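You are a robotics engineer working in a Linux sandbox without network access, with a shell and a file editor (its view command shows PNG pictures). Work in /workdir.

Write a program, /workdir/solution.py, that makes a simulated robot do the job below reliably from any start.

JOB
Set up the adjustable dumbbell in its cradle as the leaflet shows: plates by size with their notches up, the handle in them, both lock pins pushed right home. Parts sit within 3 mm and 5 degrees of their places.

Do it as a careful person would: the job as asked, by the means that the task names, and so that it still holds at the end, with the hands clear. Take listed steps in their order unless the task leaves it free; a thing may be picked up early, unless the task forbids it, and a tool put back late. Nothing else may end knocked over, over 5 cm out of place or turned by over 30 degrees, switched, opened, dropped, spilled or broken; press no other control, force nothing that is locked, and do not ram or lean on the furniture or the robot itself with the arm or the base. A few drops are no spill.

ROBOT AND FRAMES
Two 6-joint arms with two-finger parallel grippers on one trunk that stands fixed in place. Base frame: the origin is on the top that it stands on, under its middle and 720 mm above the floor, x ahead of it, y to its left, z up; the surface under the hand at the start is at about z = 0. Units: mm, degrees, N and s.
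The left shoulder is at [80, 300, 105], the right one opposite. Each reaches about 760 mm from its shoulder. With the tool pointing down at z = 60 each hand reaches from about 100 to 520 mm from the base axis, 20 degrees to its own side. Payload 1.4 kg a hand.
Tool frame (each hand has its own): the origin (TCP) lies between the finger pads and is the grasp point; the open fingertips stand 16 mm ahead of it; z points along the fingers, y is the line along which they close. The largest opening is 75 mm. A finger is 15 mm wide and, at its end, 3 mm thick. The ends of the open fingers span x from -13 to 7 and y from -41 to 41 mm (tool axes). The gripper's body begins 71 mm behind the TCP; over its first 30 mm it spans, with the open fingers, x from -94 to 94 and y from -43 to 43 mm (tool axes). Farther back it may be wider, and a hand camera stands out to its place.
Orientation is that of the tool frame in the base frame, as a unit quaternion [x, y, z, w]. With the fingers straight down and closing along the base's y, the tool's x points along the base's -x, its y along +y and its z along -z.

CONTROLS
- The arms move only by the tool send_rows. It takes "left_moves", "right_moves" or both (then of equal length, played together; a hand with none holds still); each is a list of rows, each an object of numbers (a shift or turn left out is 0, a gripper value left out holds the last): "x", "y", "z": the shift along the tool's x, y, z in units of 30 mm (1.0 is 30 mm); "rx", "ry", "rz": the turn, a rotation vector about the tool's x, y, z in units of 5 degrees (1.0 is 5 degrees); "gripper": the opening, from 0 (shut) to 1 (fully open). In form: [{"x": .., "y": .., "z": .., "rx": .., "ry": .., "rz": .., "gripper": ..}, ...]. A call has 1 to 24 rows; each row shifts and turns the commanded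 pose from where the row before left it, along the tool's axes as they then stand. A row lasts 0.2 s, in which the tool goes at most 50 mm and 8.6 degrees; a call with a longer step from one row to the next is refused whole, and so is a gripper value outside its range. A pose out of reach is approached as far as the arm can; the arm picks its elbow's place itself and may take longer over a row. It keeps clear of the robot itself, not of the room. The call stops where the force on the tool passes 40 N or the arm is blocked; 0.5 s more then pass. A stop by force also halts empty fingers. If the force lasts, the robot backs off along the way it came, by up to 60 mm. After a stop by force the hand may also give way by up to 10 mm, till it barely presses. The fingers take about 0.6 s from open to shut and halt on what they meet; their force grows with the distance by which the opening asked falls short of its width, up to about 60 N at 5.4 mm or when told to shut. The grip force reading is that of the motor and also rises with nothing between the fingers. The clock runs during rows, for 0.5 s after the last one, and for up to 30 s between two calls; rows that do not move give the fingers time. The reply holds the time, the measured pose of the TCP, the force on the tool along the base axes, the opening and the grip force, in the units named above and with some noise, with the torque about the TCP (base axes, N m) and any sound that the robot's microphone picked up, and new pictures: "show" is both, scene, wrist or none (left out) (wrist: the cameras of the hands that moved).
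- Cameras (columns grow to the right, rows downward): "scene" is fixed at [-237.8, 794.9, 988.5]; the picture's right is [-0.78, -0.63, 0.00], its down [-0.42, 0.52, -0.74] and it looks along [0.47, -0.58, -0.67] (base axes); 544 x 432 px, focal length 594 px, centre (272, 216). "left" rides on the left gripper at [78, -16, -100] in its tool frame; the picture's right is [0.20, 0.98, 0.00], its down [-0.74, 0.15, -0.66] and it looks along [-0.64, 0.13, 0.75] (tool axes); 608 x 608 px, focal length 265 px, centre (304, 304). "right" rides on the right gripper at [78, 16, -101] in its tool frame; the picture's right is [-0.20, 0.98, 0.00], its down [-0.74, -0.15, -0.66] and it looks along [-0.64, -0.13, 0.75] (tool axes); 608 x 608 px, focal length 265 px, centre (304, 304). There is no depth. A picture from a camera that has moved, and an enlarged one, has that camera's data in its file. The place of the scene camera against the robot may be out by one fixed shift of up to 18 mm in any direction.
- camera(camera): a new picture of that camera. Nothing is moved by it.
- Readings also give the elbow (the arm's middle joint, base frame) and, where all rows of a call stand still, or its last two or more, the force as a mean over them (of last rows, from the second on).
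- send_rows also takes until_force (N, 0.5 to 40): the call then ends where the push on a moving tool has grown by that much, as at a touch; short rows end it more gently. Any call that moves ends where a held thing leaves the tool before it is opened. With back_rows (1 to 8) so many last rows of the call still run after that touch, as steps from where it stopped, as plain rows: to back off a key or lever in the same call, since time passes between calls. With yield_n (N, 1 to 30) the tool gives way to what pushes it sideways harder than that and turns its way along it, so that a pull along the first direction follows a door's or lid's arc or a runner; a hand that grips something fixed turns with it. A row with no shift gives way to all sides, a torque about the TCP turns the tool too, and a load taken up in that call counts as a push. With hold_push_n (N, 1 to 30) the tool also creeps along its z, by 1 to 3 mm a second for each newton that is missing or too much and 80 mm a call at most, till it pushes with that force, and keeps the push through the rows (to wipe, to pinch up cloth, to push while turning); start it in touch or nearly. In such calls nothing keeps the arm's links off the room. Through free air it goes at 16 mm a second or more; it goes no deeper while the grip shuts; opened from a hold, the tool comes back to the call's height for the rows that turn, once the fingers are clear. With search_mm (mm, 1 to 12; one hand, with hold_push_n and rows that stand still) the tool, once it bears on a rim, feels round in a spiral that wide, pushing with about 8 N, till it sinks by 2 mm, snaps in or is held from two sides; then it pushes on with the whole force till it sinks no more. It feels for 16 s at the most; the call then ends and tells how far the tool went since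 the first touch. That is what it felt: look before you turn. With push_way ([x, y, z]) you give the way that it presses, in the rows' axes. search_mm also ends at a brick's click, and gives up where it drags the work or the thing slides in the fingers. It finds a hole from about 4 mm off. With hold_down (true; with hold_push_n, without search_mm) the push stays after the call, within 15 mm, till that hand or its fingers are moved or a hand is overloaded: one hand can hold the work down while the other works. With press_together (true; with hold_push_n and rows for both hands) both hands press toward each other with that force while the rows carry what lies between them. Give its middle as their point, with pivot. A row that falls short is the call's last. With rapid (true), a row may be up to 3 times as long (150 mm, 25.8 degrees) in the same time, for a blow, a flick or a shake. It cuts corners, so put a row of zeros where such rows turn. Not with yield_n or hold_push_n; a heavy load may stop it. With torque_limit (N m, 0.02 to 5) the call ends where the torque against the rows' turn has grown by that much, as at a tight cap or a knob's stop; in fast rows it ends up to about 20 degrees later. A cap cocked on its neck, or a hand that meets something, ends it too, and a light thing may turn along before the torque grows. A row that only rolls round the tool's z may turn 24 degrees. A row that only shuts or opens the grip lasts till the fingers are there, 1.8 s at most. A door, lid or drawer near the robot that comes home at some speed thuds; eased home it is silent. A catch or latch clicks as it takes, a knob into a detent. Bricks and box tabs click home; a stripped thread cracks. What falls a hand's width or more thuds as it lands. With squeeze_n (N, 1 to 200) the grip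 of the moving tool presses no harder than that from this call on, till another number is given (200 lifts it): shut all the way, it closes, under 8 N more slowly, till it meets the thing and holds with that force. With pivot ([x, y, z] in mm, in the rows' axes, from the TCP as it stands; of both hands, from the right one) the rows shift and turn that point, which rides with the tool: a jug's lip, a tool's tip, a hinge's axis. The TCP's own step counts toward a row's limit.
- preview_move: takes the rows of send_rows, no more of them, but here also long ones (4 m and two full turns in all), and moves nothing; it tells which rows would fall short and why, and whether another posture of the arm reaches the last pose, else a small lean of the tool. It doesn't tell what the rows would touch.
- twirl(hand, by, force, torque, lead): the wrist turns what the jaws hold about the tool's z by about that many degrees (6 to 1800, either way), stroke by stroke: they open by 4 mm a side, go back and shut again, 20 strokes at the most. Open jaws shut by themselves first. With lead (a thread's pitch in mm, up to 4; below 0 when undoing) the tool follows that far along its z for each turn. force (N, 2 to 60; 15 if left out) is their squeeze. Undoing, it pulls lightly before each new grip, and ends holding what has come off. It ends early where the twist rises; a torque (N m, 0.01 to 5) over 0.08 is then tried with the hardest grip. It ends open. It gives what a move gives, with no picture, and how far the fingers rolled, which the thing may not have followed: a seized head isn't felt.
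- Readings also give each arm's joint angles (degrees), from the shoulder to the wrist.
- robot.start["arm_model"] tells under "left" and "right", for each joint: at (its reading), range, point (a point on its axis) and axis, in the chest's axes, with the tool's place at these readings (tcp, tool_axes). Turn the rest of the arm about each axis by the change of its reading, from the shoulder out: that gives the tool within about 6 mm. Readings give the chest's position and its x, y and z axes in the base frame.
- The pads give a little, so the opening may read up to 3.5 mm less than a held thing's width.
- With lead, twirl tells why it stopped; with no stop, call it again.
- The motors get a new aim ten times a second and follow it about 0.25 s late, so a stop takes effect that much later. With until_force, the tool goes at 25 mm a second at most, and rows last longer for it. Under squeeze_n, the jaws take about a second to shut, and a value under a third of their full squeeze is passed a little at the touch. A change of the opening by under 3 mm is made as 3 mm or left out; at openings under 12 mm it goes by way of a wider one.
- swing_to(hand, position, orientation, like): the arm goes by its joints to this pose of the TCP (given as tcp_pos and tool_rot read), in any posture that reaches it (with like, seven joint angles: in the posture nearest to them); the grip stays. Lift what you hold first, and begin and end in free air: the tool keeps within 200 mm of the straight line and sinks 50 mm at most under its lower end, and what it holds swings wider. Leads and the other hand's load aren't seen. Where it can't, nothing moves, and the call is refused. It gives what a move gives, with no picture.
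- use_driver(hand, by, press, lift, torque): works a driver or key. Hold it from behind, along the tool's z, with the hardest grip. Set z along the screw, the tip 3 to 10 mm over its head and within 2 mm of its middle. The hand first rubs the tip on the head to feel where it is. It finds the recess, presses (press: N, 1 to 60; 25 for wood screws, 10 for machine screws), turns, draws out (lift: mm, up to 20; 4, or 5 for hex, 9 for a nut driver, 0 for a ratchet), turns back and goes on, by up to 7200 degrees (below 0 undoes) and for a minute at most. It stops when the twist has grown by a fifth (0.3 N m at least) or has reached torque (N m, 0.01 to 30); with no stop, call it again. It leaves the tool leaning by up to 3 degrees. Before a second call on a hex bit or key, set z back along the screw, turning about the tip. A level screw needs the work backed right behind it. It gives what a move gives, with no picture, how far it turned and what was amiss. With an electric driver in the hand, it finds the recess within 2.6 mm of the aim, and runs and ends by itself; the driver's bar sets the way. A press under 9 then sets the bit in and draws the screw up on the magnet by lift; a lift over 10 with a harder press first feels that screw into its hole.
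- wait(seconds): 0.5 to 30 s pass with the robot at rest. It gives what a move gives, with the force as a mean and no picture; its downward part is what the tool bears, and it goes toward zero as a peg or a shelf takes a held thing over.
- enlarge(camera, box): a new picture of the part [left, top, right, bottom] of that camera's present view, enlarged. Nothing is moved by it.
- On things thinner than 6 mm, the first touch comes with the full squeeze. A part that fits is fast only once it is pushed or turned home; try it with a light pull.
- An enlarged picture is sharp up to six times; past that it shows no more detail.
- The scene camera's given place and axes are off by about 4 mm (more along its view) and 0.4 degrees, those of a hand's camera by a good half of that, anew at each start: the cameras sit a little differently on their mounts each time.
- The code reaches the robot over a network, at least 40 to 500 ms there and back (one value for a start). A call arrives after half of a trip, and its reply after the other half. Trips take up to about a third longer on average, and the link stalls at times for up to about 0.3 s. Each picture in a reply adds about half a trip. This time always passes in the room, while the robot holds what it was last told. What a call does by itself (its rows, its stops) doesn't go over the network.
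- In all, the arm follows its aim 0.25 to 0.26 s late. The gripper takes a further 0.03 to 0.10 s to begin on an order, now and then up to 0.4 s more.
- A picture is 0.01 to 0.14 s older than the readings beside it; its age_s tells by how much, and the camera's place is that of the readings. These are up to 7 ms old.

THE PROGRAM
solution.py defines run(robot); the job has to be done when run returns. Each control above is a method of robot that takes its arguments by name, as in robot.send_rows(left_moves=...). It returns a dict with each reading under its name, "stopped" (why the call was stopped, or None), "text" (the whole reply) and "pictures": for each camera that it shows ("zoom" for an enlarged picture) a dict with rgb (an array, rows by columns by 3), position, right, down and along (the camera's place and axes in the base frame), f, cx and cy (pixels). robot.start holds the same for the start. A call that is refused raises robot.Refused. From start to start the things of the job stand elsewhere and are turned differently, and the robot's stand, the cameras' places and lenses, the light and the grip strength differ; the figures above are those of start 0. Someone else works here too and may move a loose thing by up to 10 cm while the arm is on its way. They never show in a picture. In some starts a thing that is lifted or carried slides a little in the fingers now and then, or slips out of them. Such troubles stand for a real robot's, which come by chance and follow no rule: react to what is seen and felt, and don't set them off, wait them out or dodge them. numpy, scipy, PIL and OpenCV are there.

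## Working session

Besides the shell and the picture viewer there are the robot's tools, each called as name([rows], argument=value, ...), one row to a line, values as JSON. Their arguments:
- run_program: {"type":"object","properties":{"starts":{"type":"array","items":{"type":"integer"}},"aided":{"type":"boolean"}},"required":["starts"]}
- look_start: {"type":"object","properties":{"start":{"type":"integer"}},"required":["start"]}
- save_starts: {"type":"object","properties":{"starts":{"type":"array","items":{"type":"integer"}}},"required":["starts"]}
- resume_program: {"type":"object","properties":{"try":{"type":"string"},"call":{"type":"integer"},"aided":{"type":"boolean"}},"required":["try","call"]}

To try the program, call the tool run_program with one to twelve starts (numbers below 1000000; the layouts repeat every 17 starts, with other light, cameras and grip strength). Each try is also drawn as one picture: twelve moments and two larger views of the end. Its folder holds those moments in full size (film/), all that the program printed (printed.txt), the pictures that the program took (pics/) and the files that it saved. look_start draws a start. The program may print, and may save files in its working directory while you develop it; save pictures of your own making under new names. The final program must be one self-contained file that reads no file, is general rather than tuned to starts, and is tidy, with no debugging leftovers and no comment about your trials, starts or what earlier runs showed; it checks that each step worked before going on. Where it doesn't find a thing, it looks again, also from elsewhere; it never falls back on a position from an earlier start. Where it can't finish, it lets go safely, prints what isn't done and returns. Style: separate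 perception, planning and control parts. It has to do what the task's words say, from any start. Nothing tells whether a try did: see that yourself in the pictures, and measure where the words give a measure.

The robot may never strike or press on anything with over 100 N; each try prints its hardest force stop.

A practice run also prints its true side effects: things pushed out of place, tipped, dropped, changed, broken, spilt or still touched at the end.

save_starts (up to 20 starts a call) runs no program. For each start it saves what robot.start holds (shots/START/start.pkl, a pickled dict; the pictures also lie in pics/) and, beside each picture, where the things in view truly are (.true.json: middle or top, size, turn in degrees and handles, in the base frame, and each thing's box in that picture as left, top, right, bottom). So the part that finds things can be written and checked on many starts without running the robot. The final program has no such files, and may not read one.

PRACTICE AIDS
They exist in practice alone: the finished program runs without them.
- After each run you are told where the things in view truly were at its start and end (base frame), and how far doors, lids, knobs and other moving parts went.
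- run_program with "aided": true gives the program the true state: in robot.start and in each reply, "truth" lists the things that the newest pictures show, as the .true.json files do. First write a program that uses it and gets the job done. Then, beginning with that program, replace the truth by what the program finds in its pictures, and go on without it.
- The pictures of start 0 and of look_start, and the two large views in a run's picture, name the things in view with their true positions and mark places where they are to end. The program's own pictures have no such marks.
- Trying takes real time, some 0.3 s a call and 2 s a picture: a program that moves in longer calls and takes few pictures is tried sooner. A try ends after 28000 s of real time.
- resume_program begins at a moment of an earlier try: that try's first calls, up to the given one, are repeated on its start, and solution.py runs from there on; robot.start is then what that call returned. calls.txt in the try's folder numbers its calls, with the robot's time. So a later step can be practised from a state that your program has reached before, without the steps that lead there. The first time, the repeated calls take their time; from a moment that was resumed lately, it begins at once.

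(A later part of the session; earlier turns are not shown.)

```bash
cd /workdir/dev && cat src/a_base.py src/b_shapes.py src/c_vision.py
```

```text
"""Sets up the adjustable dumbbell in its cradle: plates by size, the handle, both lock pins.

The file has four parts: the shapes of the things, perception (fitting those shapes to the
hand cameras' pictures), control (arms with soft, rubbing joints) and planning (the job's steps).
Lengths are in mm, angles in degrees, and a pose is a 4x4 matrix.
"""
from collections import namedtuple
from contextlib import suppress
from functools import cached_property
from itertools import product

import cv2
import numpy as np
from scipy.spatial import ConvexHull
from scipy.spatial.transform import Rotation

RAD = np.pi / 180


def pose(p=(0, 0, 0), R=None):
    T = np.eye(4)
    T[:3, 3] = p
    if R is not None:
        T[:3, :3] = R
    return T


def turn(x=0.0, y=0.0, z=0.0):
    """The pose that only turns, by a rotation vector."""
    return pose(R=Rotation.from_rotvec([x, y, z], degrees=True).as_matrix())


def shift(x=0.0, y=0.0, z=0.0):
    return pose((x, y, z))


def inv(T):
    return pose(-T[:3, :3].T @ T[:3, 3], T[:3, :3].T)


def apply(T, points):
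    """The points as moved by the pose T, or by each of a stack of poses."""
    moved = np.asarray(points, float) @ T[..., :3, :3].swapaxes(-1, -2)
    return moved + (T[:3, 3] if T.ndim == 2 else T[:, None, :3, 3])


def from_twist(x):
    """The pose for six numbers, a shift and a rotation vector; or a pose for each row of six."""
    x = np.asarray(x, float)
    T = np.zeros(x.shape[:-1] + (4, 4))
    T[..., :3, :3] = Rotation.from_rotvec(x[..., 3:] * RAD).as_matrix()
    T[..., :3, 3], T[..., 3, 3] = x[..., :3], 1
    return T


def to_twist(T):
    return np.r_[T[:3, 3], Rotation.from_matrix(T[:3, :3]).as_rotvec(degrees=True)]


def adjoint(T):
    """Carries a small twist from the frame T to the frame that T is given in."""
    R = T[:3, :3]
    return np.block([[R, np.cross(T[:3, 3], R.T).T * RAD], [np.zeros((3, 3)), R]])


def spread(*sigmas):
    """A twist's covariance from six standard deviations, or from one for shifts and one for turns."""
    return np.diag(np.repeat(sigmas, 6 // len(sigmas)).astype(float) ** 2)


def carried(T, cov):
    return adjoint(T) @ cov @ adjoint(T).T


def heading(T):
    """The turn about the vertical that brings the base's y axis to the y axis of T."""
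    return np.degrees(np.arctan2(-T[0, 1], T[1, 1]))


def levelled(T):
    return shift(*T[:3, 3]) @ turn(z=heading(T))


def at_height(T, z):
    return shift(z=z - T[2, 3]) @ T


def angle_between(a, b):
    return np.linalg.norm(to_twist(inv(a) @ b)[3:])


def box_corners(middle, halves):
    return middle + (np.indices((2, 2, 2)).reshape(3, -1).T * 2 - 1) * halves
# ---------------------------------------------------------------------------------------------
# Shapes. Each thing is a set of prisms along its own y axis, with z up.
# ---------------------------------------------------------------------------------------------

COLOURS = dict(table=(165, 165, 150), grey=(90, 95, 105), red=(140, 35, 40), blue=(30, 50, 125),
               black=(42, 42, 42), steel=(105, 115, 120), orange=(170, 65, 20),
               yellow=(170, 145, 15), wood=(105, 75, 45), dark_red=(50, 12, 14))
PLATE_RADIUS = dict(red=40.0, blue=46.0, black=52.0)      # in the leaflet's order
PLATE_THICKNESS = 10.0
NOTCH_HALF = 12.0
AXIS_HEIGHT = 62.0
DIVIDER_TOP = 45.4
FIRST_DIVIDER, SLOT_PITCH = 76.9, 13.8
SLOTS = dict(red=(5, 4), blue=(3, 2), black=(1, 0))       # counted from the middle outward
COLLAR_RADIUS = 40.0
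HOLE_DROP, HOLE_RADIUS = 26.0, 4.8
PIN_LENGTH, KNOB_LENGTH, KNOB_RADIUS = 96.0, 22.0, 11.9
FINGERTIP = 16.0
WIDE_GAP = 15.0
FINGER_SECTIONS = [(16, -7, 3), (0, -16, 7), (-20, -30, 16), (-40, -55, 24), (-58, -85, 28)]   # z, far x, thickness


class Shape:
    """Convex pieces, each given as (corners, colour)."""

    def __init__(self, pieces):
        self.pieces = pieces
        planes, starts, ends = [], [], []
        for corners, _ in pieces:
            faces = ConvexHull(corners).equations
            faces = faces[[k for k, face in enumerate(faces) if not np.isclose(faces[:k], face).all(1).any()]]
            lies_on = (np.abs(corners @ faces[:, :3].T + faces[:, 3]) < 1e-4).astype(int)
            a, b = np.nonzero(np.triu(lies_on @ lies_on.T >= 2, 1))
            planes.append(faces)
            starts.append(corners[a])
            ends.append(corners[b])
        counts = [len(faces) for faces in planes]
        self.normals, self.offsets = np.vstack(planes)[:, :3], -np.vstack(planes)[:, 3]
        self.first, self.piece_of = np.cumsum(counts) - counts, np.repeat(np.arange(len(counts)), counts)
        self.starts, self.ends = np.vstack(starts), np.vstack(ends)
        self.tones = np.log([COLOURS[colour] for _, colour in pieces])
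        self.corners = np.vstack([corners for corners, _ in pieces])
        self.halves = np.ptp(self.corners, axis=0) / 2
        self.middle = self.corners.min(0) + self.halves
        self.radius = np.linalg.norm(self.corners - self.middle, axis=1).max()

    def joined(self, other, T):
        """This shape with another one fixed to it at pose T."""
        return Shape(self.pieces + [(apply(T, corners), colour) for corners, colour in other.pieces])

    def edge_points(self, spacing):
        """Points along all edges, and the edges' directions there."""
        span = self.ends - self.starts
        length = np.linalg.norm(span, axis=1)
        count = np.maximum(1, (length / spacing).astype(int))
        edge = np.repeat(np.arange(len(count)), count)
        part = (np.arange(len(edge)) - np.repeat(np.cumsum(count) - count, count) + 0.5) / count[edge]
        return self.starts[edge] + span[edge] * part[:, None], (span / length[:, None])[edge]

    @cached_property
    def wire(self):
        return np.vstack([self.corners, self.edge_points(7)[0]])

    def distance(self, points):
        """About how far the nearest of the points lies outside the shape; below zero if it lies inside."""
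        points = points[(np.abs(points - self.middle) < self.halves + WIDE_GAP).all(1)]
        return np.maximum.reduceat(points @ self.normals.T - self.offsets, self.first, 1).min(initial=WIDE_GAP)

    @cached_property
    def inner_points(self):
        """Points spread through the pieces, and their colours."""
        rng = np.random.default_rng(0)
        areas = np.cumsum([ConvexHull(corners).area for corners, _ in self.pieces])
        chosen = [self.pieces[k] for k in np.searchsorted(areas, np.linspace(0.01, 0.99, 60) * areas[-1])]
        points = [rng.dirichlet(np.full(len(corners), 1.5 / len(corners))) @ corners for corners, _ in chosen]
        return np.array(points), np.array([colour for _, colour in chosen])

    def trace(self, T, rays):
        """Depth, normal and tone where rays from the origin first meet the shape at pose T."""
        normals = self.normals @ T[:3, :3].T
        slope = (rays @ normals.T).astype(np.float32)
        slope[np.abs(slope) < 1e-9] = 1e-9
        t = (self.offsets + normals @ T[:3, 3]).astype(np.float32) / slope
        entering = np.where(slope < 0, t, -np.inf)
        near = np.maximum.reduceat(entering, self.first, 1)
        far = np.minimum.reduceat(np.where(slope > 0, t, np.inf), self.first, 1)
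        near = np.where((near < far) & (near > 0), near, np.inf)
        piece = near.argmin(1)
        face = np.where(self.piece_of == piece[:, None], entering, -np.inf).argmax(1)
        return near.min(1), normals[face], self.tones[piece]


def gap(bodies, others):
    """The least gap that the bodies leave to the others. A body is (shape, pose)."""
    gaps = [WIDE_GAP]
    for (a, A), (b, B) in product(bodies, others):
        if np.linalg.norm(apply(A, a.middle) - apply(B, b.middle)) < a.radius + b.radius + WIDE_GAP:
            gaps += [a.distance(apply(inv(A) @ B, b.wire)), b.distance(apply(inv(B) @ A, a.wire))]
    return min(gaps)


def lowest(bodies):
    return min(apply(T, shape.corners)[:, 2].min() for shape, T in bodies)


def prisms_shape(prisms):
    """A shape of prisms along y, each given as (corners in x and z, y from, y to, colour)."""
    return Shape([(np.array([(x, y, z) for x, z in corners for y in (y0, y1)], float), colour)
                  for corners, y0, y1, colour in prisms])


def rectangle(x0, x1, z0, z1):
    return [(x0, z0), (x1, z0), (x1, z1), (x0, z1)]


def polygon(radius, sides):
    """A regular polygon that stands on a flat; the radius is that of its flats."""
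    a = (np.arange(sides) + 0.5) * 2 * np.pi / sides
    return np.c_[np.sin(a), np.cos(a)] * radius / np.cos(np.pi / sides)


def cradle_shape():
    """The origin is on the bench, under the cradle's middle."""
    half, base = 55.5, 7.2
    prisms = [(rectangle(-59.1, 59.1, 0, base), -177.4, 177.4, 'grey')]
    seats = [(COLLAR_RADIUS, 52, 76.9), (52, 76.9, 104.5), (46, 104.5, 132.1), (40, 132.1, 161.1)]
    for end in (-1, 1):
        for radius, y0, y1 in seats:
            floor, flat = AXIS_HEIGHT - radius, 0.425 * radius
            prisms.append((rectangle(-half, half, base, floor), end * y0, end * y1, 'grey'))
            for side in (-1, 1):
                cheek = [(flat, floor), (half, floor), (half, floor + 18), (flat + 18, floor + 18)]
                prisms.append((np.array(cheek) * [side, 1], end * y0, end * y1, 'grey'))
        for k in range(7):
            y = end * (FIRST_DIVIDER + k * SLOT_PITCH)
            for side in (-1, 1):
                wall = rectangle(side * 17.15, side * half, base, DIVIDER_TOP)
                prisms.append((wall, y - 1.4, y + 1.4, 'grey'))
    return prisms_shape(prisms)


def plate_shape(colour):
    """An octagon with its notch up; the origin is its middle."""
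    r, n, h = PLATE_RADIUS[colour], NOTCH_HALF, PLATE_THICKNESS / 2
    a = r * np.tan(np.pi / 8)
    prong = np.array([(n, -r), (a, -r), (r, -a), (r, a), (a, r), (n + 2, r), (n, r - 3)])
    throat = np.array([(0, -r), (n, -r), (n, -3), (8.5, -8.5), (0, -n)])
    parts = [(part * [side, 1], -h, h, colour) for side in (-1, 1)
             for part in (prong, throat[[0, 1, 3, 4]], throat[[1, 2, 3]])]
    return prisms_shape(parts + [(polygon(HOLE_RADIUS - 0.4, 8) - [0, HOLE_DROP], -h - 0.05, h + 0.05, 'black')])


def handle_shape():
    """The origin is the middle of the grip."""
    prisms = [(polygon(14, 20), -55, 55, 'orange')]
    for end in (-1, 1):
        prisms += [(polygon(COLLAR_RADIUS, 8), end * 55, end * 75, 'black'),
                   (polygon(10, 20), end * 75, end * 162, 'steel')]
    return prisms_shape(prisms)


def lathed(rings, sides):
    """The corners of a round piece along y, from rings given as (y, radius)."""
    return np.array([(x, y, z) for y, radius in rings for x, z in polygon(radius, sides)])


def pin_shape():
    """The origin is where the shaft leaves the knob; the shaft points along -y."""
    knob = [(0, KNOB_RADIUS - 1), (1, KNOB_RADIUS), (KNOB_LENGTH - 1, KNOB_RADIUS), (KNOB_LENGTH, KNOB_RADIUS - 1)]
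    shaft = [(-PIN_LENGTH, 1.6), (5 - PIN_LENGTH, 4), (0, 4)]
    return Shape([(lathed(knob, 20), 'yellow'), (lathed(shaft, 12), 'steel')])


def finger_shape(side):
    """In the tool's frame, with the jaws shut."""
    sections = [[(x, side * y, z) for x in (far, 7) for y in (0, thick)] for z, far, thick in FINGER_SECTIONS]
    return Shape([(np.array(a + b, float), 'black') for a, b in zip(sections, sections[1:])])


FINGERS = {side: finger_shape(side) for side in (-1, 1)}
PALM = prisms_shape([(rectangle(-94, 94, -125, -71), -45, 45, 'black'),
                     (rectangle(-45, 45, -200, -125), -45, 45, 'black')])


def finger_bodies(tool, opening):
    return [(shape, tool @ shift(y=side * opening / 2)) for side, shape in FINGERS.items()]


CRADLE_BLOCKS = prisms_shape([(rectangle(-59.1, 59.1, 0, 7.2), -177.4, 177.4, 'grey'),
                              (rectangle(-55.5, 55.5, 0, 44), -161, -52, 'grey'),
                              (rectangle(-55.5, 55.5, 0, 44), 52, 161, 'grey')])
RACK_CELL = prisms_shape([(rectangle(-30, 30, 0, 5), -19, 19, 'wood'),
                          (rectangle(-29, 29, 5, 25), -19, -6, 'wood'), (rectangle(-29, 29, 5, 25), 6, 19, 'wood')])
HOLE = prisms_shape([(polygon(HOLE_RADIUS, 32), -0.1, 0.1, 'dark_red')])
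LEAFLET_ROOM = prisms_shape([([(172, 0), (370, 0), (370, 272)], -290, 290, 'table')])    # it leans behind the cradle


class Kind:
    """A kind of thing. Height is that of its origin as it is laid out; alike lists turns that don't show."""

    def __init__(self, name, shape, colour, height, alike, weight=0.0, blocks=None, holder=None):
        self.name, self.shape, self.colour, self.height = name, shape, colour, height
        self.alike, self.weight, self.holder = np.array(alike), weight, holder
        self.blocks = blocks or shape       # a plainer shape with the same outline

    def plainest(self, T):
        """Of the poses that look like T, the one that is most upright and turned least."""
        return max(T @ self.alike, key=lambda T: 10 * T[2, 2] + T[1, 1])


EITHER_WAY = [turn(), turn(z=180)]
EIGHT_ROLLS = [turn(y=roll) for roll in range(0, 360, 45)]


def plate_kind(colour, radius):
    shape = plate_shape(colour)
    return Kind(f'{colour} plate', shape, colour, radius + 5, EITHER_WAY, 2.6 * (radius / 40) ** 2,
                Shape(shape.pieces[:-1]), RACK_CELL)


CRADLE = Kind('cradle', cradle_shape(), 'grey', 0.0, EITHER_WAY, blocks=CRADLE_BLOCKS)
HANDLE = Kind('handle', handle_shape(), 'orange', COLLAR_RADIUS, [a @ b for a in EITHER_WAY for b in EIGHT_ROLLS], 6.5)
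PIN = Kind('lock pin', pin_shape(), 'yellow', 12.0, [turn(y=roll) for roll in range(0, 360, 2)])
PLATES = {colour: plate_kind(colour, radius) for colour, radius in PLATE_RADIUS.items()}
# ---------------------------------------------------------------------------------------------
# Perception: fitting shapes to the edges in a picture.
# ---------------------------------------------------------------------------------------------

Edges = namedtuple('Edges', 'points directions contrast')    # in the shape's own frame
Fit = namedtuple('Fit', 'pose cov support count')             # pose in the camera's frame


class View:
    """One picture with its camera's data."""

    def __init__(self, picture):
        self.rgb = np.ascontiguousarray(picture['rgb'])
        self.f = float(picture['f'])
        self.centre = np.array([picture['cx'], picture['cy']], float) - 0.5
        axes = np.c_[picture['right'], picture['down'], picture['along']]
        self.reported = pose(picture['position'], Rotation.from_matrix(axes).as_matrix())
        self.size = np.array(self.rgb.shape[1::-1])
        self.pose, self.doubt = self.reported, np.zeros((6, 6))     # the camera's place, once it is better known
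        self.fingers, self.shares = [], None
        self.wary = False                # whether only those edges count that a shadow can't mimic or shift
        self.free = np.ones(self.rgb.shape[:2], bool)
        self.tone = np.log(cv2.GaussianBlur(self.rgb.astype(np.float32), (0, 0), 0.7) + 12)

    def pixels(self, points):
        return points[..., :2] / np.maximum(points[..., 2:], 1e-3) * self.f + self.centre

    def rays(self, pixels):
        return np.c_[(pixels - self.centre) / self.f, np.ones(len(pixels))]

    def across(self, points, directions):
        """Unit vectors in the picture at right angles to the edges."""
        along = self.pixels(points + 0.1 * directions) - self.pixels(points)
        along /= np.linalg.norm(along, axis=-1, keepdims=True) + 1e-12
        return along[..., ::-1] * [-1, 1]

    def sees(self, points):
        px = self.pixels(points)
        inside = (points[:, 2] > 20) & (px > 4).all(1) & (px < self.size - 5).all(1)
        inside[inside] = self.free[px[inside, 1].astype(int), px[inside, 0].astype(int)]
        return inside

    def cover(self, *point_sets, margin=1):
        """The part of the picture that the hulls of these sets of points cover."""
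        mask = np.zeros(self.free.shape, np.uint8)
        for points in point_sets:
            hull = cv2.convexHull(np.int32(np.clip(self.pixels(points), -5000, 5000)))
            cv2.fillConvexPoly(mask, hull, 1)
            cv2.polylines(mask, [hull], True, 1, 2 * margin)
        return mask > 0

    def outline(self, bodies, margin, colours=COLOURS):
        """The part of the picture that these bodies cover with their pieces of these colours."""
        pieces = [apply(T, corners) for shape, T in bodies for corners, colour in shape.pieces if colour in colours]
        return self.cover(*[corners for corners in pieces if corners[:, 2].min() > 10], margin=margin)

    def add_hand(self, tool, opening):
        """Notes the fingers and rules out their body; tool is the tool's pose in the camera's frame."""
        self.fingers = finger_bodies(tool, opening)
        body = [(x, y, z) for x in (-94, 0) for y in (-80, 80) for z in (-55, -120)]
        self.free &= ~self.cover(apply(tool, body), margin=5)

    def dull(self, points):
        """Within this hull, darkens all that stands out from a plain ground, so that glints make no edges."""
        ground = np.log(cv2.medianBlur(self.rgb, 61).astype(np.float32) + 12)
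        strange = np.clip(np.linalg.norm(self.tone - ground, axis=2) / 0.15 - 0.4, 0, 1) * self.cover(points)
        self.tone += strange[..., None] * (ground - 0.5 - self.tone)


def seen_from(view, bodies):
    return [(shape, inv(view.pose) @ T) for shape, T in bodies]


def read_at(image, pixels):
    px = pixels.astype(np.float32)
    return cv2.remap(image, px[..., 0], px[..., 1], cv2.INTER_LINEAR, borderMode=cv2.BORDER_REPLICATE)


def trace_bodies(bodies, rays):
    depth, normal = np.full(len(rays), np.inf), np.zeros((len(rays), 3))
    tone = np.tile(np.log(COLOURS['table']), (len(rays), 1))
    ways = rays / np.linalg.norm(rays, axis=1)[:, None]
    for shape, T in bodies:
        passing = np.flatnonzero(np.linalg.norm(np.cross(ways, apply(T, shape.middle)), axis=1) < shape.radius)
        if len(passing):
            d, n, t = shape.trace(T, rays[passing])
            nearer = d < depth[passing]
            hit = passing[nearer]
            depth[hit], normal[hit], tone[hit] = d[nearer], n[nearer], t[nearer]
    return depth, normal, tone


def visible_edges(view, shape, T, others, spacing):
    """The edge points that should show, each with the step in tone expected across it."""
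    points, directions = shape.edge_points(spacing)
    bodies = [(shape, T), *others, *view.fingers]
    P = apply(T, points)
    stretch = np.linalg.norm(np.cross(P, directions @ T[:3, :3].T), axis=1) / np.linalg.norm(P, axis=1)
    keep = np.flatnonzero(view.sees(P) & (np.arange(len(P)) * 0.618 % 1 < 1.2 * stretch))     # evenly in the picture
    P = apply(T, points[keep])
    front = trace_bodies(bodies, P / P[:, 2:])[0] > P[:, 2] - 0.3
    keep, P = keep[front], P[front]
    across = view.across(P, directions[keep] @ T[:3, :3].T)
    up = -view.reported[:3, :3].T @ [0, 0, -1]
    tones, lights, clear = [], [], np.ones(len(P), bool)
    for side in (-1, 1):
        rays = view.rays(view.pixels(P) + side * across * 0.25 * view.f / P[:, 2:])
        depth, normal, tone = trace_bodies(bodies, rays)
        behind = np.minimum(depth - P[:, 2], 15)
        adjoining = np.abs(((rays * (P[:, 2] + behind)[:, None] - P) * normal).sum(1)) < 0.05
        behind[adjoining & np.isfinite(depth)] = 0
        lights.append(np.where(np.isfinite(depth), 0.35 * (normal @ up) - 0.015 * np.maximum(behind - 2, 0), 0.35))
        tones.append(tone)
        clear &= behind > -3
    contrast = tones[1] - tones[0] + (lights[1] - lights[0])[:, None]
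    clear &= np.linalg.norm(contrast, axis=1) > 0.25
    if view.wary:
        clear &= (tones[0] != tones[1]).any(1) & (np.abs(apply(view.pose, P)[:, 2]) > 3.5)
        tint = contrast - contrast.mean(1, keepdims=True)
        contrast = np.where(np.linalg.norm(tint, axis=1, keepdims=True) > 0.5, tint, contrast)
    return Edges(points[keep[clear]], directions[keep[clear]], contrast[clear])


def nearest_edges(view, edges, T, reach):
    """For each edge point: the offset to the picture's edge, its weight and its rate with T's twist."""
    P = apply(T, edges.points)
    across = view.across(P, edges.directions @ T[:3, :3].T)
    steps = np.arange(-reach - 1.5, reach + 1.6, 0.5)
    line = view.pixels(P)[:, None] + steps[:, None] * across[:, None]
    along = (across[:, ::-1] * [1, -1])[:, None]
    profile = sum(read_at(view.tone, line + k * along) for k in (-1.5, 0, 1.5)) / 3
    way = edges.contrast / np.linalg.norm(edges.contrast, axis=1)[:, None]
    profile = np.einsum('nkc,nc->nk', profile, way)
    slope, steps = profile[:, 2:] - profile[:, :-2], steps[1:-1]
    inner = slope[:, 1:-1]
    peaks = (inner >= slope[:, :-2]) & (inner > slope[:, 2:]) & (inner > 0)
    merit = np.where(peaks, inner * np.exp(-(steps[1:-1] / reach) ** 2), 0)
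    row, best = np.arange(len(P)), merit.argmax(1) + 1
    a, b, c = slope[row, best - 1], slope[row, best], slope[row, best + 1]
    offset = steps[best] + 0.25 * np.clip((a - c) / np.minimum(a - 2 * b + c, -1e-6), -1, 1)
    weight = np.where(merit.max(1) > 0, np.clip((b - 0.02) / 0.08, 0, 1), 0)
    pull = np.c_[across, -(across * P[:, :2]).sum(1) / P[:, 2]] * view.f / P[:, 2:] @ T[:3, :3]
    return offset, weight, np.c_[pull, np.cross(edges.points, pull) * RAD]


EDGE_NOISE = 2.0     # px; far above a single point's scatter, as neighbours err together


def refine(view, shape, T, prior, cov, others, reaches, spacing=3.0):
    """Pulls the pose T onto the picture's edges, held by the prior pose and its covariance."""
    hold = np.linalg.inv(cov)
    for k, reach in enumerate(reaches):
        if k % 2 == 0:
            edges = visible_edges(view, shape, T, others, spacing)
        if len(edges.points) < 12:
            return Fit(T, cov, 0.0, 0)
        offset, weight, rate = nearest_edges(view, edges, T, reach)
        away, step = to_twist(inv(prior) @ T), np.zeros(6)
        for _ in range(6):
            w = weight / (1 + ((offset - rate @ step) / (0.4 * reach)) ** 2) ** 2 / EDGE_NOISE ** 2
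            information = rate.T @ (rate * w[:, None]) + hold
            step = np.linalg.solve(information, rate.T @ (w * offset) - hold @ away)
        T = T @ from_twist(step)
    support = np.mean(weight * np.exp(-((offset - rate @ step) / 1.2) ** 2))
    return Fit(T, np.linalg.inv(information), float(support), len(offset))


def search(view, edges, T, cov, rng, keep):
    """Poses drawn round T, bred on ever sharper pictures; returns the best few that differ."""
    root = np.linalg.cholesky(cov)
    P = apply(T, edges.points)
    across = view.across(P, edges.directions @ T[:3, :3].T)
    strength = np.linalg.norm(edges.contrast, axis=1)
    rate = nearest_edges(view, edges, T, 1)[2] @ root
    reach = np.sqrt((rate ** 2).sum(1).mean())
    stiffness = rate.T @ rate / len(rate)
    draws = rng.standard_normal((6000, 6)) * 1.2
    for blur in [b for b in (16, 11, 8, 5.5, 4, 2.8) if b < reach / 2] + [2, 1.4]:
        odds = strength ** (3 if blur > 3 else 1)
        use = rng.choice(len(P), 140, p=odds / odds.sum())
        twists = draws @ root.T
        turned = Rotation.from_rotvec(twists[:, 3:], degrees=True).as_matrix()
        moved = edges.points[use] @ turned.transpose(0, 2, 1) + twists[:, None, :3]
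        px = view.pixels(apply(T, moved))
        image = cv2.GaussianBlur(view.tone, (0, 0), 0.6 * blur)
        step = read_at(image, px + 0.8 * blur * across[use]) - read_at(image, px - 0.8 * blur * across[use])
        along = np.einsum('pnc,nc->pn', step, edges.contrast[use] / strength[use, None])
        astray = np.sqrt(np.maximum((step ** 2).sum(2) - along ** 2, 0))
        inside = ((px > 0) & (px < view.size)).all(2)
        agreement = np.tanh(2 * (along - 0.7 * astray) / strength[use]) * inside
        merit = agreement.mean(1) - 0.004 * (draws ** 2).sum(1)
        best = draws[np.argsort(-merit)[:60]]
        jitter = np.linalg.cholesky(np.linalg.inv(stiffness / (0.7 * blur) ** 2 + 4 * np.eye(6)))
        draws = np.vstack([best, best[rng.integers(60, size=2400)] + rng.standard_normal((2400, 6)) @ jitter.T])
    chosen = []
    for draw in best:
        if all((draw - other) @ stiffness @ (draw - other) > 9 for other in chosen):
            chosen.append(draw)
    return [T @ from_twist(root @ draw) for draw in chosen[:keep]]


def locate(view, shape, prior, cov, others=(), enough=0.6, tries=2):
    """Where a shape lies in the camera's frame, given a prior pose and the covariance of its twist."""
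    best = refine(view, shape, prior, prior, cov, others, (5, 4, 3, 2, 2))
    rng = np.random.default_rng(0)
    for _ in range(tries):
        if best.support >= enough:
            break
        edges = visible_edges(view, shape, prior, others, 3.0)
        if len(edges.points) < 12:
            break
        for start in search(view, edges, prior, cov, rng, 3):
            fit = refine(view, shape, start, prior, cov, others, (5, 4, 3, 3, 2, 2))
            best = max(best, fit, key=lambda f: f.support)
    return best


def sight(view, shape, guess, cov, others=(), enough=0.5):
    """Like locate, but all poses are given in the frame that the view's pose is given in."""
    fit = locate(view, shape, inv(view.pose) @ guess, cov, seen_from(view, others), enough)
    return fit._replace(pose=view.pose @ fit.pose)


def sight_held_pin(view, guess, grip_point):
    """Fits a pin over the bare bench. It may have swung in the fingers, which shows by where its shaft ends."""
    swings = from_twist(np.outer(np.arange(20, -20, -0.1), [0, 0, 0, 1, 0, 0]))

    def swung(T):
        poses = T @ shift(y=grip_point) @ swings @ shift(y=-grip_point)
        tones = read_at(view.tone, view.pixels(apply(inv(view.pose) @ poses, [(0, -PIN_LENGTH, 1.6)]))).mean(2)
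        return poses[np.cumsum(np.percentile(tones, 90) - 0.25 - tones).argmax()]

    view.dull(apply(inv(view.pose) @ guess, box_corners((0, -65, 0), (14, 57, 0))))
    first = sight(view, PIN.shape, guess, spread(2, 3, 3, 1.5, 0.1, 1.5), enough=0.42)
    second = sight(view, PIN.shape, swung(first.pose), spread(1, 0.5), enough=0)
    return second._replace(pose=swung(second.pose)) if second.support > first.support - 0.05 else first
```

```bash
cd /workdir/dev && cat src/d_finding.py src/e_control.py
```

```text
# ---------------------------------------------------------------------------------------------
# Perception: finding things anywhere on the bench by their colours and outlines.
# ---------------------------------------------------------------------------------------------

# How each colour shows against the bench, in log tones: lightness and its spread, tint (r, g, b) and its spread.
LOOKS = dict(table=(-0.1, 0.3, (-0.01, 0, 0.01), 0.04), wood=(-1.0, 0.5, (0.16, -0.01, -0.15), 0.07),
             grey=(-0.85, 0.4, (-0.095, -0.03, 0.125), 0.045), black=(-1.35, 0.35, (-0.06, -0.03, 0.09), 0.05),
             steel=(-0.3, 0.35, (-0.1, -0.02, 0.12), 0.04), red=(-1.1, 0.45, (0.5, -0.3, -0.2), 0.14),
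             blue=(-1.1, 0.45, (-0.44, -0.12, 0.56), 0.12), orange=(-0.75, 0.3, (0.7, -0.05, -0.65), 0.12),
             yellow=(-0.6, 0.3, (0.47, 0.33, -0.8), 0.16))
NEUTRALS = ('grey', 'black', 'steel')


def ground_tone(view):
    """The tone of the bench, taken from the lighter part of what lies below the camera."""
    pixels = np.indices(view.free.shape)[::-1, ::4, ::4].reshape(2, -1).T
    rays = view.rays(pixels)
    downward = rays @ view.reported[2, :3] < -0.45 * np.linalg.norm(rays, axis=1)
    tones = view.tone[::4, ::4].reshape(-1, 3)[downward & view.free[::4, ::4].ravel()]
    light = tones.mean(1)
    return np.median(tones[(light >= np.percentile(light, 60)) & (light <= np.percentile(light, 90))], axis=0)


def colour_shares(view):
    """For each colour, a map of how likely each pixel is to show it."""
    tone = view.tone - ground_tone(view)
    light = tone.mean(2)
    tint = tone - light[..., None]
    odds = {colour: np.exp(-((light - mean) / sigma) ** 2 / 2 - ((tint - hue) ** 2).sum(2) / blur ** 2 / 2) / blur
            for colour, (mean, sigma, hue, blur) in LOOKS.items()}
    total = sum(odds.values()) + 0.1
    shares = {colour: share / total for colour, share in odds.items()}
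    neutral = sum(shares[colour] for colour in NEUTRALS)
    return dict(shares, grey=neutral, steel=neutral, black=shares['black'] + 0.8 * shares['grey'])


class Evidence:
    """Maps of what speaks for (1) or against (-1) each colour of a kind; 0 where something known is in the way."""

    def __init__(self, view, kind, known, may_hide=False):
        view.shares = shares = view.shares or colour_shares(view)
        self.view, self.kind, self.maps = view, kind, {}
        clear = view.free & ~view.outline(view.fingers, 6)
        doubtful = may_hide and view.outline(seen_from(view, known), 1)
        for colour in {colour for _, colour in kind.blocks.pieces}:
            taken = view.outline(seen_from(view, known), 1, NEUTRALS if colour in NEUTRALS else [colour])
            against = np.where(doubtful, 0.12, 0.4) * (1 - shares[colour]) + 0.6 * shares['table']
            self.maps[colour] = np.float32((shares[colour] * ~taken - against) * clear)

    def nearby(self, places):
        """How much of the kind's main colour shows round each of these places."""
        points = apply(inv(self.view.pose), places)
        px = np.clip(self.view.pixels(points), 0, self.view.size - 1).astype(int)
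        share = cv2.blur(np.maximum(self.maps[self.kind.colour], 0), (31, 31))
        return share[px[:, 1], px[:, 0]] * self.view.sees(points)

    def sampled(self, poses):
        """A quick measure for many poses: the mean evidence at points within the thing."""
        points, colours = self.kind.blocks.inner_points
        points = apply(inv(self.view.pose) @ poses, points)
        px = self.view.pixels(points)
        inside = ((px > 0) & (px < self.view.size - 1)).all(2) & (points[..., 2] > 20)
        values = np.zeros(inside.shape, np.float32)
        for colour, evidence in self.maps.items():
            values[:, colours == colour] = read_at(evidence, px[:, colours == colour])
        return (values * inside).mean(1)

    def summed(self, poses):
        """For each pose, the sum of the evidence within the thing's outline, and that outline's area."""
        poses, sums, areas = inv(self.view.pose) @ poses, np.zeros(len(poses)), np.zeros(len(poses))
        for colour, evidence in self.maps.items():
            pieces = [np.int32(np.clip(self.view.pixels(apply(poses, corners)), -3000, 3000) + 0.5)
                      for corners, shade in self.kind.blocks.pieces if shade == colour]
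            corners = np.concatenate(pieces, axis=1)
            low, high = np.maximum(corners.min(1), 0), np.minimum(corners.max(1) + 1, self.view.size)
            for k in np.flatnonzero((high > low).all(1)):
                patch = evidence[low[k, 1]:high[k, 1], low[k, 0]:high[k, 0]]
                mask = np.zeros(patch.shape, np.uint8)
                for piece in pieces:
                    cv2.fillConvexPoly(mask, cv2.convexHull(piece[k] - low[k]), 1)
                area = cv2.countNonZero(mask)
                sums[k] += cv2.mean(patch, mask)[0] * area
                areas[k] += area
        return sums, areas

    def mean(self, T):
        total, area = self.summed(T[None])
        return total[0] / max(area[0], 1)


def breed(merit_of, poses, sigmas, rounds=8, brood=160):
    """Improves on the poses by ever smaller random shifts and turns (along the bench's axes); returns the best."""
    rng, merit = np.random.default_rng(0), merit_of(poses)
    for k in range(rounds):
        best = np.argsort(-merit)[:max(3, 16 - 2 * k)]
        parents = poses[rng.choice(best, brood)]
        steps = rng.standard_normal((brood, 6)) * sigmas * 0.78 ** k * (rng.random((brood, 6)) < 0.7)
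        children = from_twist(steps * [0, 0, 0, 1, 1, 1]) @ parents
        children[:, :3, 3] = parents[:, :3, 3] + steps[:, :3]
        poses, merit = np.concatenate([poses[best], children]), np.r_[merit[best], merit_of(children)]
    return poses[merit.argmax()]


def likely_poses(evidence, places, count):
    """The best few resting poses of a kind, starting from the given places on the bench."""
    kind = evidence.kind
    places = np.c_[places, np.full(len(places), kind.height)]
    places = places[evidence.nearby(places) > 0.06][:30000]
    if not len(places):
        return []
    yaws = [yaw for yaw in np.arange(-180, 180, 7.5) if np.allclose(kind.plainest(turn(z=yaw)), turn(z=yaw))]
    poses = np.array([from_twist(np.c_[places, np.tile([0, 0, yaw], (len(places), 1))]) for yaw in yaws])
    fitting = np.array([evidence.sampled(turned) for turned in poses])
    poses, fitting = poses[fitting > 0.1], fitting[fitting > 0.1]
    found = []
    while len(found) < count and len(poses):
        near = np.linalg.norm(poses[:, :2, 3] - poses[fitting.argmax(), :2, 3], axis=1) < kind.shape.radius * 0.7
        starts = poses[near][np.argsort(-fitting[near])[:300]]
        found.append(breed(lambda tried: evidence.summed(tried)[0], starts, [7, 7, 0, 0, 0, 7]))
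        poses, fitting = poses[~near], fitting[~near]
    return sorted(found, key=lambda T: -evidence.summed(T[None])[0][0])


def confirm(evidence, guess, known, tilt=1.0):
    """The thing's pose if its edges and its colours bear the guess out, else None."""
    if evidence.mean(guess) < 0.12:
        return None
    view = evidence.view
    cov = carried(inv(guess), view.doubt) + spread(3, 3, 2.5, tilt, tilt, 3)
    fit = sight(view, evidence.kind.shape, guess, cov, known, enough=0.4)
    return fit.pose if fit.support > 0.33 and fit.count > 25 and evidence.mean(fit.pose) > 0.15 else None


def find_near(view, kind, guess, slack, known, strayed):
    """The pose of a thing that should lie about at the guess, or None. One that has strayed may be tilted."""
    evidence = Evidence(view, kind, known, strayed)
    guess = breed(lambda tried: evidence.summed(tried)[0], guess[None], [slack, slack, 0, 0, 0, 0.7 * slack], 6, 100)
    return confirm(evidence, guess, known, 3.0 if strayed else 1.0)


def find_all(view, kind, places, known):
    """Poses of things of a kind that rest on the bench in view, other than the known bodies."""
    known, found = list(known), []
    for guess in likely_poses(Evidence(view, kind, known), places, 5):
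        place = confirm(Evidence(view, kind, known), guess, known)
        if place is not None:
            found.append(place)
            known.append((kind.shape, place))
    return found


STRAY_PLACES = np.mgrid[-300:301:10, -300:301:10, 5:130:10].reshape(3, -1).T.astype(float)


def mean_evidence(evidences, T):
    """How well several views together bear out a pose, and the thing's area in each."""
    sums, areas = np.hstack([evidence.summed(T[None]) for evidence in evidences])
    return sums.sum() / max(areas.sum(), 1), areas


def likely_stray(evidences, places, odds):
    """The pose, turned in any way, that fits the colours in all views best near these places."""
    kind, rng = evidences[0].kind, np.random.default_rng(0)
    hull = kind.shape.corners[ConvexHull(kind.shape.corners).vertices]

    def unburied(poses):
        poses[:, 2, 3] -= np.minimum(apply(poses, hull)[..., 2].min(1), 0)
        return poses

    def quick(poses):
        return sum(evidence.sampled(unburied(poses)) for evidence in evidences)

    def exact(poses):
        return sum(evidence.summed(unburied(poses))[0] for evidence in evidences)

    turns = Rotation.from_quat(rng.standard_normal((8000, 4))).as_rotvec(degrees=True)
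    poses = from_twist(np.c_[rng.choice(places, len(turns), p=odds / odds.sum()), turns])
    guess = breed(quick, poses, np.repeat([10, 14], 3), 8, 1500)
    guess = breed(exact, guess @ EIGHT_ROLLS, np.repeat([7, 10], 3))
    return breed(exact, guess @ EIGHT_ROLLS, np.repeat([3, 4], 3), 6, 100)


def confirm_stray(evidences, place, known):
    """The pose as the edges in the best views give it, if two of them and the colours bear it out; else None."""
    kind, cov, witnesses = evidences[0].kind, spread(4, 5), 0
    for k in np.argsort(mean_evidence(evidences, place)[1])[-3:]:
        doubt = carried(inv(place), evidences[k].view.doubt)
        fit = sight(evidences[k].view, kind.shape, place, cov + doubt, known, enough=0.4)
        if fit.support > 0.3 and fit.count > 25:
            place, cov, witnesses = fit.pose, fit.cov + doubt + spread(1, 1), witnesses + 1
    if witnesses < 2 or mean_evidence(evidences, place)[0] < 0.2:
        return None
    return shift(z=max(0, -lowest([(kind.shape, place)]))) @ kind.plainest(place)


def find_stray(views, kind, near, known):
    """The pose of a thing that may lie in any way round a place, or None."""
    evidences = [Evidence(view, kind, known, True) for view in views]
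    places = STRAY_PLACES + [near[0], near[1], 0]
    votes = np.sort([evidence.nearby(places) for evidence in evidences], axis=0)[:-1].sum(0)
    for _ in range(3):
        if votes.max() > 0.1:
            close = np.linalg.norm(places - places[votes.argmax()], axis=1) < 50
            place = confirm_stray(evidences, likely_stray(evidences, places[close], votes[close] ** 2), known)
            if place is not None:
                return place
            votes[close] = 0
    return None
# ---------------------------------------------------------------------------------------------
# Control. Poses are given in the cradle's frame; each arm learns from its pictures of the
# cradle where it stands in that frame and by how much its joint readings are off.
# ---------------------------------------------------------------------------------------------

LEFT, RIGHT = 1, -1                                              # also the signs of the cradle's two ends
SIDE_NAMES = {LEFT: 'left', RIGHT: 'right'}
JOINTS = [0, 1, 3, 4, 5, 6]                                      # the readings that belong to a joint
FRICTION = np.array([0.3, 0.65, 0.62, 0.45, 0.52, 0.45])        # a moving joint's lag, degrees
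STIFFNESS = np.array([80, 80, 80, 10, 10, 10]) * 1000 * RAD      # N mm for each degree
FULL_OPENING = 75.0
ROWS_PER_CALL = 24
LEAST_CRADLE_POINTS = 200                                        # a mere sliver of the cradle misleads

OFFSETS, MOUNT, STAND, PLAY = slice(0, 6), slice(6, 12), slice(12, 18), slice(18, 24)
CALIBRATION_SIGMA = np.r_[2, 2, 2, 5, 3, 3, 1.5, 1.5, 1.5, 0.2, 0.2, 0.2, 30, 30, 2, 0.2, 0.2, 10, [0.15] * 6]


class Chain:
    """An arm's joints, as the robot describes them."""

    def __init__(self, model, chest):
        self.at = np.array(model['at'])[JOINTS]
        self.limits = np.array(model['range'])[JOINTS]
        self.points = apply(chest, np.array(model['point'])[JOINTS])
        axes = np.array(model['axis'])[JOINTS] @ chest[:3, :3].T
        self.axes = axes / np.linalg.norm(axes, axis=1)[:, None]
        self.home = chest @ pose(model['tcp'], Rotation.from_matrix(np.transpose(model['tool_axes'])).as_matrix())

    def forward(self, q):
        """The tool's pose, and its shift and turn for each degree of each joint."""
        turns = Rotation.from_rotvec(self.axes * (q - self.at)[:, None], degrees=True).as_matrix()
        T, points, axes = np.eye(4), [], []
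        for point, axis, R in zip(self.points, self.axes, turns):
            points.append(apply(T, point))
            axes.append(T[:3, :3] @ axis)
            T = T @ pose(point - R @ point, R)
        T = T @ self.home
        return T, np.c_[np.cross(axes, T[:3, 3] - points) * RAD, axes].T

    def inverse(self, goal, q, limits=None):
        """Joint angles for a pose; at a limit the tool's position counts for more than its turn."""
        low, high = (-np.inf, np.inf) if limits is None else limits.T
        weight = np.repeat([1, 0.4], 3)
        for _ in range(30):
            T, rates = self.forward(q)
            miss = weight * np.r_[goal[:3, 3] - T[:3, 3], to_twist(goal @ inv(T))[3:]]
            rates = weight[:, None] * rates
            wish = np.linalg.lstsq(rates, miss, rcond=1e-5)[0]
            step = np.clip(q + wish, low, high) - q
            free = np.abs(step - wish) < 1e-9
            step[free] = np.linalg.lstsq(rates[:, free], miss - rates[:, ~free] @ step[~free], rcond=1e-5)[0]
            q = np.clip(q + step / max(1, np.abs(step).max() / 20), low, high)
            if np.abs(step).max() < 1e-3:
                break
        return q


class Calibration:
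    """A Kalman filter over joint offsets, the camera's mount, the arm's stand and the joints' play."""

    def __init__(self, chain, mount):
        self.chain, self.nominal_mount = chain, mount
        self.restart(np.eye(4))

    def restart(self, cradle):
        """Begins anew from a rough pose of the cradle in the base frame."""
        self.cradle, self.state, self.cov = cradle, np.zeros(24), np.diag(CALIBRATION_SIGMA ** 2)

    @property
    def base(self):
        """The pose of the robot's base."""
        return inv(self.cradle @ from_twist(self.state[STAND]))

    @property
    def mount(self):
        return self.nominal_mount @ from_twist(self.state[MOUNT])

    def tool(self, q, state=None):
        x = self.state if state is None else state
        return inv(self.cradle @ from_twist(x[STAND])) @ self.chain.forward(q + x[OFFSETS] + x[PLAY])[0]

    def joints(self, tool, near):
        error = self.state[OFFSETS] + self.state[PLAY]
        limits = self.chain.limits + [4, -4] + error[:, None]
        return self.chain.inverse(self.cradle @ from_twist(self.state[STAND]) @ tool, near + error, limits) - error

    def camera(self, q, state=None):
        x = self.state if state is None else state
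        return self.tool(q, x) @ self.nominal_mount @ from_twist(x[MOUNT])

    def rates(self, q, state):
        """The twist that the cradle seems to make in the picture for each number of the state."""
        here = self.camera(q, state)
        return np.array([to_twist(here @ inv(self.camera(q, state + d))) for d in np.eye(24) * 0.01]).T / 0.01

    def loosen(self, drift=0.03):
        """Forgets the play, which changes with each move, and lets the offsets drift."""
        self.cov[PLAY, :] = self.cov[:, PLAY] = 0
        self.cov[PLAY, PLAY] = np.diag(CALIBRATION_SIGMA[PLAY] ** 2)
        self.cov[OFFSETS, OFFSETS] += np.eye(6) * drift ** 2

    def doubt(self, q):
        rates = self.rates(q, self.state)
        return rates @ self.cov @ rates.T

    def learn(self, q, fit):
        prior = self.state.copy()
        prior[PLAY] = 0
        x = prior
        for _ in range(3):
            rates = self.rates(q, x)
            gain = self.cov @ rates.T @ np.linalg.inv(rates @ self.cov @ rates.T + fit.cov)
            x = prior + gain @ (to_twist(self.camera(q, x) @ fit.pose) + rates @ (x - prior))
        self.state, self.cov = x, self.cov - gain @ rates @ self.cov

    def learn_pad_plane(self, seen):
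        """A plate's middle, seen here from the camera, lies midway between the pads: that shows the mount."""
        def off_plane(x):
            return apply(self.nominal_mount @ from_twist(x[MOUNT]), seen)[1]
        miss = off_plane(self.state)
        rates = np.array([off_plane(self.state + d) - miss for d in np.eye(24) * 0.01]) / 0.01
        self.cov[MOUNT, MOUNT] += np.diag([0.1, 0.1, 0.1, 0, 0, 0]) ** 2
        gain = self.cov @ rates / (rates @ self.cov @ rates + 0.6 ** 2 + (miss / 2) ** 2)
        self.state, self.cov = self.state - gain * miss, self.cov - np.outer(gain, rates @ self.cov)


def between(a, b, part):
    turned = to_twist(inv(a) @ b)[3:] * part
    return pose(a[:3, 3] + (b[:3, 3] - a[:3, 3]) * part, (a @ turn(*turned))[:3, :3])


def sample_path(stops, pace):
    """One pose for each row along straight lines through the stops, easing in and out."""
    steps = [to_twist(inv(a) @ b) for a, b in zip(stops, stops[1:])]
    marks = np.cumsum([0] + [max(np.linalg.norm(s[:3]), 5 * np.linalg.norm(s[3:]), 1e-3) for s in steps])
    count = int(np.ceil(marks[-1] / pace)) + 3
    speed = np.minimum(1, np.minimum((np.arange(count) + 1) / 2, (count - np.arange(count)) ** 2 / 12))
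    places = np.interp(np.cumsum(speed) / speed.sum() * marks[-1], marks, np.arange(len(stops)))
    legs = np.minimum(places.astype(int), len(steps) - 1)
    return [between(stops[k], stops[k + 1], place - k) for k, place in zip(legs, places)]


class Arm:
    """Moves one hand. Its joints lag by their friction and sag under a load, so it aims past its goal."""

    def __init__(self, robot, sign):
        start, side = robot.start, SIDE_NAMES[sign]
        self.robot, self.sign, self.side = robot, sign, side
        self.chain = Chain(start['arm_model'][side], pose(start['chest position'], np.transpose(start['chest axes'])))
        self.read(start)
        self.wide = View(start['pictures'][side])
        self.calibration = Calibration(self.chain, inv(self.chain.forward(self.q)[0]) @ self.wide.reported)
        self.aim, self.bias = self.q.copy(), np.zeros(6)
        self.bear()

    def read(self, reply):
        get = lambda name: reply[f'{self.side}_{name}']
        tcp = pose(get('tcp_pos'), Rotation.from_quat(get('tool_rot')).as_matrix())
        self.q = self.chain.inverse(tcp, np.array(get('joint angles'))[JOINTS])
        self.width, self.force = get('width'), np.array(get('contact_force'))
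        beyond = f'{self.side} hand out of reach' in reply['text']
        self.stopped = reply['stopped'] or ('out of reach' if beyond else None)

    @property
    def tool(self):
        return self.calibration.tool(self.q)

    def bear(self, point=(0, 0, 0), force=(0, 0, 0)):
        """Notes the force that is to act on the hand from now on, at a point in the tool's frame."""
        self.load = np.array(point, float), self.calibration.cradle[:3, :3] @ force

    def sag(self, q):
        """How far the joints yield to the load."""
        (T, rates), (point, force) = self.chain.forward(q), self.load
        return np.r_[force / RAD, np.cross(T[:3, :3] @ point, force)] @ rates / STIFFNESS

    def send(self, rows, **options):
        self.read(self.robot.send_rows(**{f'{self.side}_moves': rows}, **options))

    def move(self, *stops, pace=25.0, opening=None, free=True, **options):
        """Goes through the stops; returns False if the robot stopped it. A free move touches nothing."""
        begin, q = self.q, self.q
        lean = np.clip((self.aim - self.bias + self.sag(q) - q) / FRICTION, -1, 1)
        aims = []
        for tool in sample_path([self.tool, *stops], pace):
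            ahead = self.calibration.joints(tool, q)
            lean = np.clip(lean + (ahead - q) / 0.02, -1, 1)
            q = ahead
            aims.append(np.clip(q + self.bias - self.sag(q) + FRICTION * lean, *(self.chain.limits + [1, -1]).T))
        if not self.follow(aims, opening, **options):
            return False
        if free:
            slack = self.aim + self.sag(self.q) - self.q
            sliding = (np.abs(self.q - begin) > 0.15) & (np.abs(lean) == 1)
            self.bias += np.where(sliding, 0.6 * (slack - FRICTION * lean - self.bias), 0)
            self.bias = np.clip(self.bias, slack - 1.2 * FRICTION, slack + 1.2 * FRICTION)
        return True

    def follow(self, aims, opening=None, **options):
        rows, T = [], self.chain.forward(self.aim)[0]
        for aim in aims:
            goal = self.chain.forward(aim)[0]
            whole = to_twist(inv(T) @ goal)
            pieces = int(max(np.linalg.norm(whole[:3]) / 48, np.linalg.norm(whole[3:]) / 8.2)) + 1
            for piece in range(pieces, 0, -1):
                ahead = between(T, goal, 1 / piece)
                twist = to_twist(inv(T) @ ahead) / np.repeat([30, 5], 3)
                rows.append(dict(zip(('x', 'y', 'z', 'rx', 'ry', 'rz'), twist.tolist())))
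                T = ahead
        if opening is not None:
            rows[0]['gripper'] = opening / FULL_OPENING
        for k in range(0, len(rows), ROWS_PER_CALL):
            self.send(rows[k:k + ROWS_PER_CALL], **options)
            if self.stopped:
                self.aim, self.bias = self.q - self.sag(self.q), np.zeros(6)
                return False
        self.aim = aims[-1]
        return True

    def solve(self, tool):
        """Joint angles for a pose, or for the nearest one within the joints' limits."""
        return self.calibration.joints(tool, self.chain.at)

    def reaches(self, tool):
        return np.abs(to_twist(inv(tool) @ self.calibration.tool(self.solve(tool)))).max() < 0.5

    def way(self, start, goal):
        """Stops along a straight line, with the hand turning the way that its joints allow."""
        count = int(angle_between(start, goal) // 40) * 3
        joints = np.linspace(self.solve(start), self.solve(goal), count + 2)[1:-1]
        places = np.linspace(start[:3, 3], goal[:3, 3], count + 2)[1:-1]
        return [start, *[pose(p, self.calibration.tool(q)[:3, :3]) for p, q in zip(places, joints)], goal]

    def relax(self):
        """Takes back the push that the arm has built up against whatever it touches."""
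        rest = self.q + self.bias - self.sag(self.q)
        self.follow([(self.aim + rest) / 2, rest, rest])

    def grip(self, opening, squeeze=200):
        self.send([{'gripper': opening / FULL_OPENING}], squeeze_n=squeeze)

    def look(self, points=None):
        """A new picture, with the hand's own fingers noted in it; enlarged round the points if any are given."""
        if points is None:
            view = self.wide = View(self.robot.camera(camera=self.side)['pictures'][self.side])
        else:
            size = self.wide.size
            px = np.clip(self.wide.pixels(apply(inv(self.calibration.camera(self.q)), points)), 0, size)
            half = int(np.clip(np.ptp(px, axis=0).max() / 2 + 10, 55, size.min() / 2))
            middle = np.clip((px.min(0) + px.max(0)) / 2, half, size - half).astype(int)
            box = np.r_[middle - half, middle + half].tolist()
            view = View(self.robot.enlarge(camera=self.side, box=box)['pictures']['zoom'])
        self.q = self.chain.inverse(view.reported @ inv(self.calibration.nominal_mount), self.q)
        self.calibration.loosen()
        self.place_view(view)
        return view

    def place_view(self, view):
        view.pose, view.doubt = self.calibration.camera(self.q), self.calibration.doubt(self.q)
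        view.add_hand(inv(self.calibration.mount), self.width)

    def orient(self, view, cradle, others=(), least=0.3):
        """Corrects the calibration and the view's pose by the cradle; returns whether it showed."""
        others = seen_from(view, others)
        count = len(visible_edges(view, cradle, inv(view.pose), others, 3.0).points)
        if count < LEAST_CRADLE_POINTS * (0.45 if view.wary else 1):
            return False
        for _ in range(2):
            fit = locate(view, cradle, inv(view.pose), 2 * view.doubt, others, 0.62)
            if fit.support >= least:
                self.calibration.learn(self.q, fit)
                self.place_view(view)
                return True
            self.calibration.loosen(0.4)
            self.place_view(view)
        return False

    @property
    def fingers(self):
        return finger_bodies(self.tool, self.width)
```

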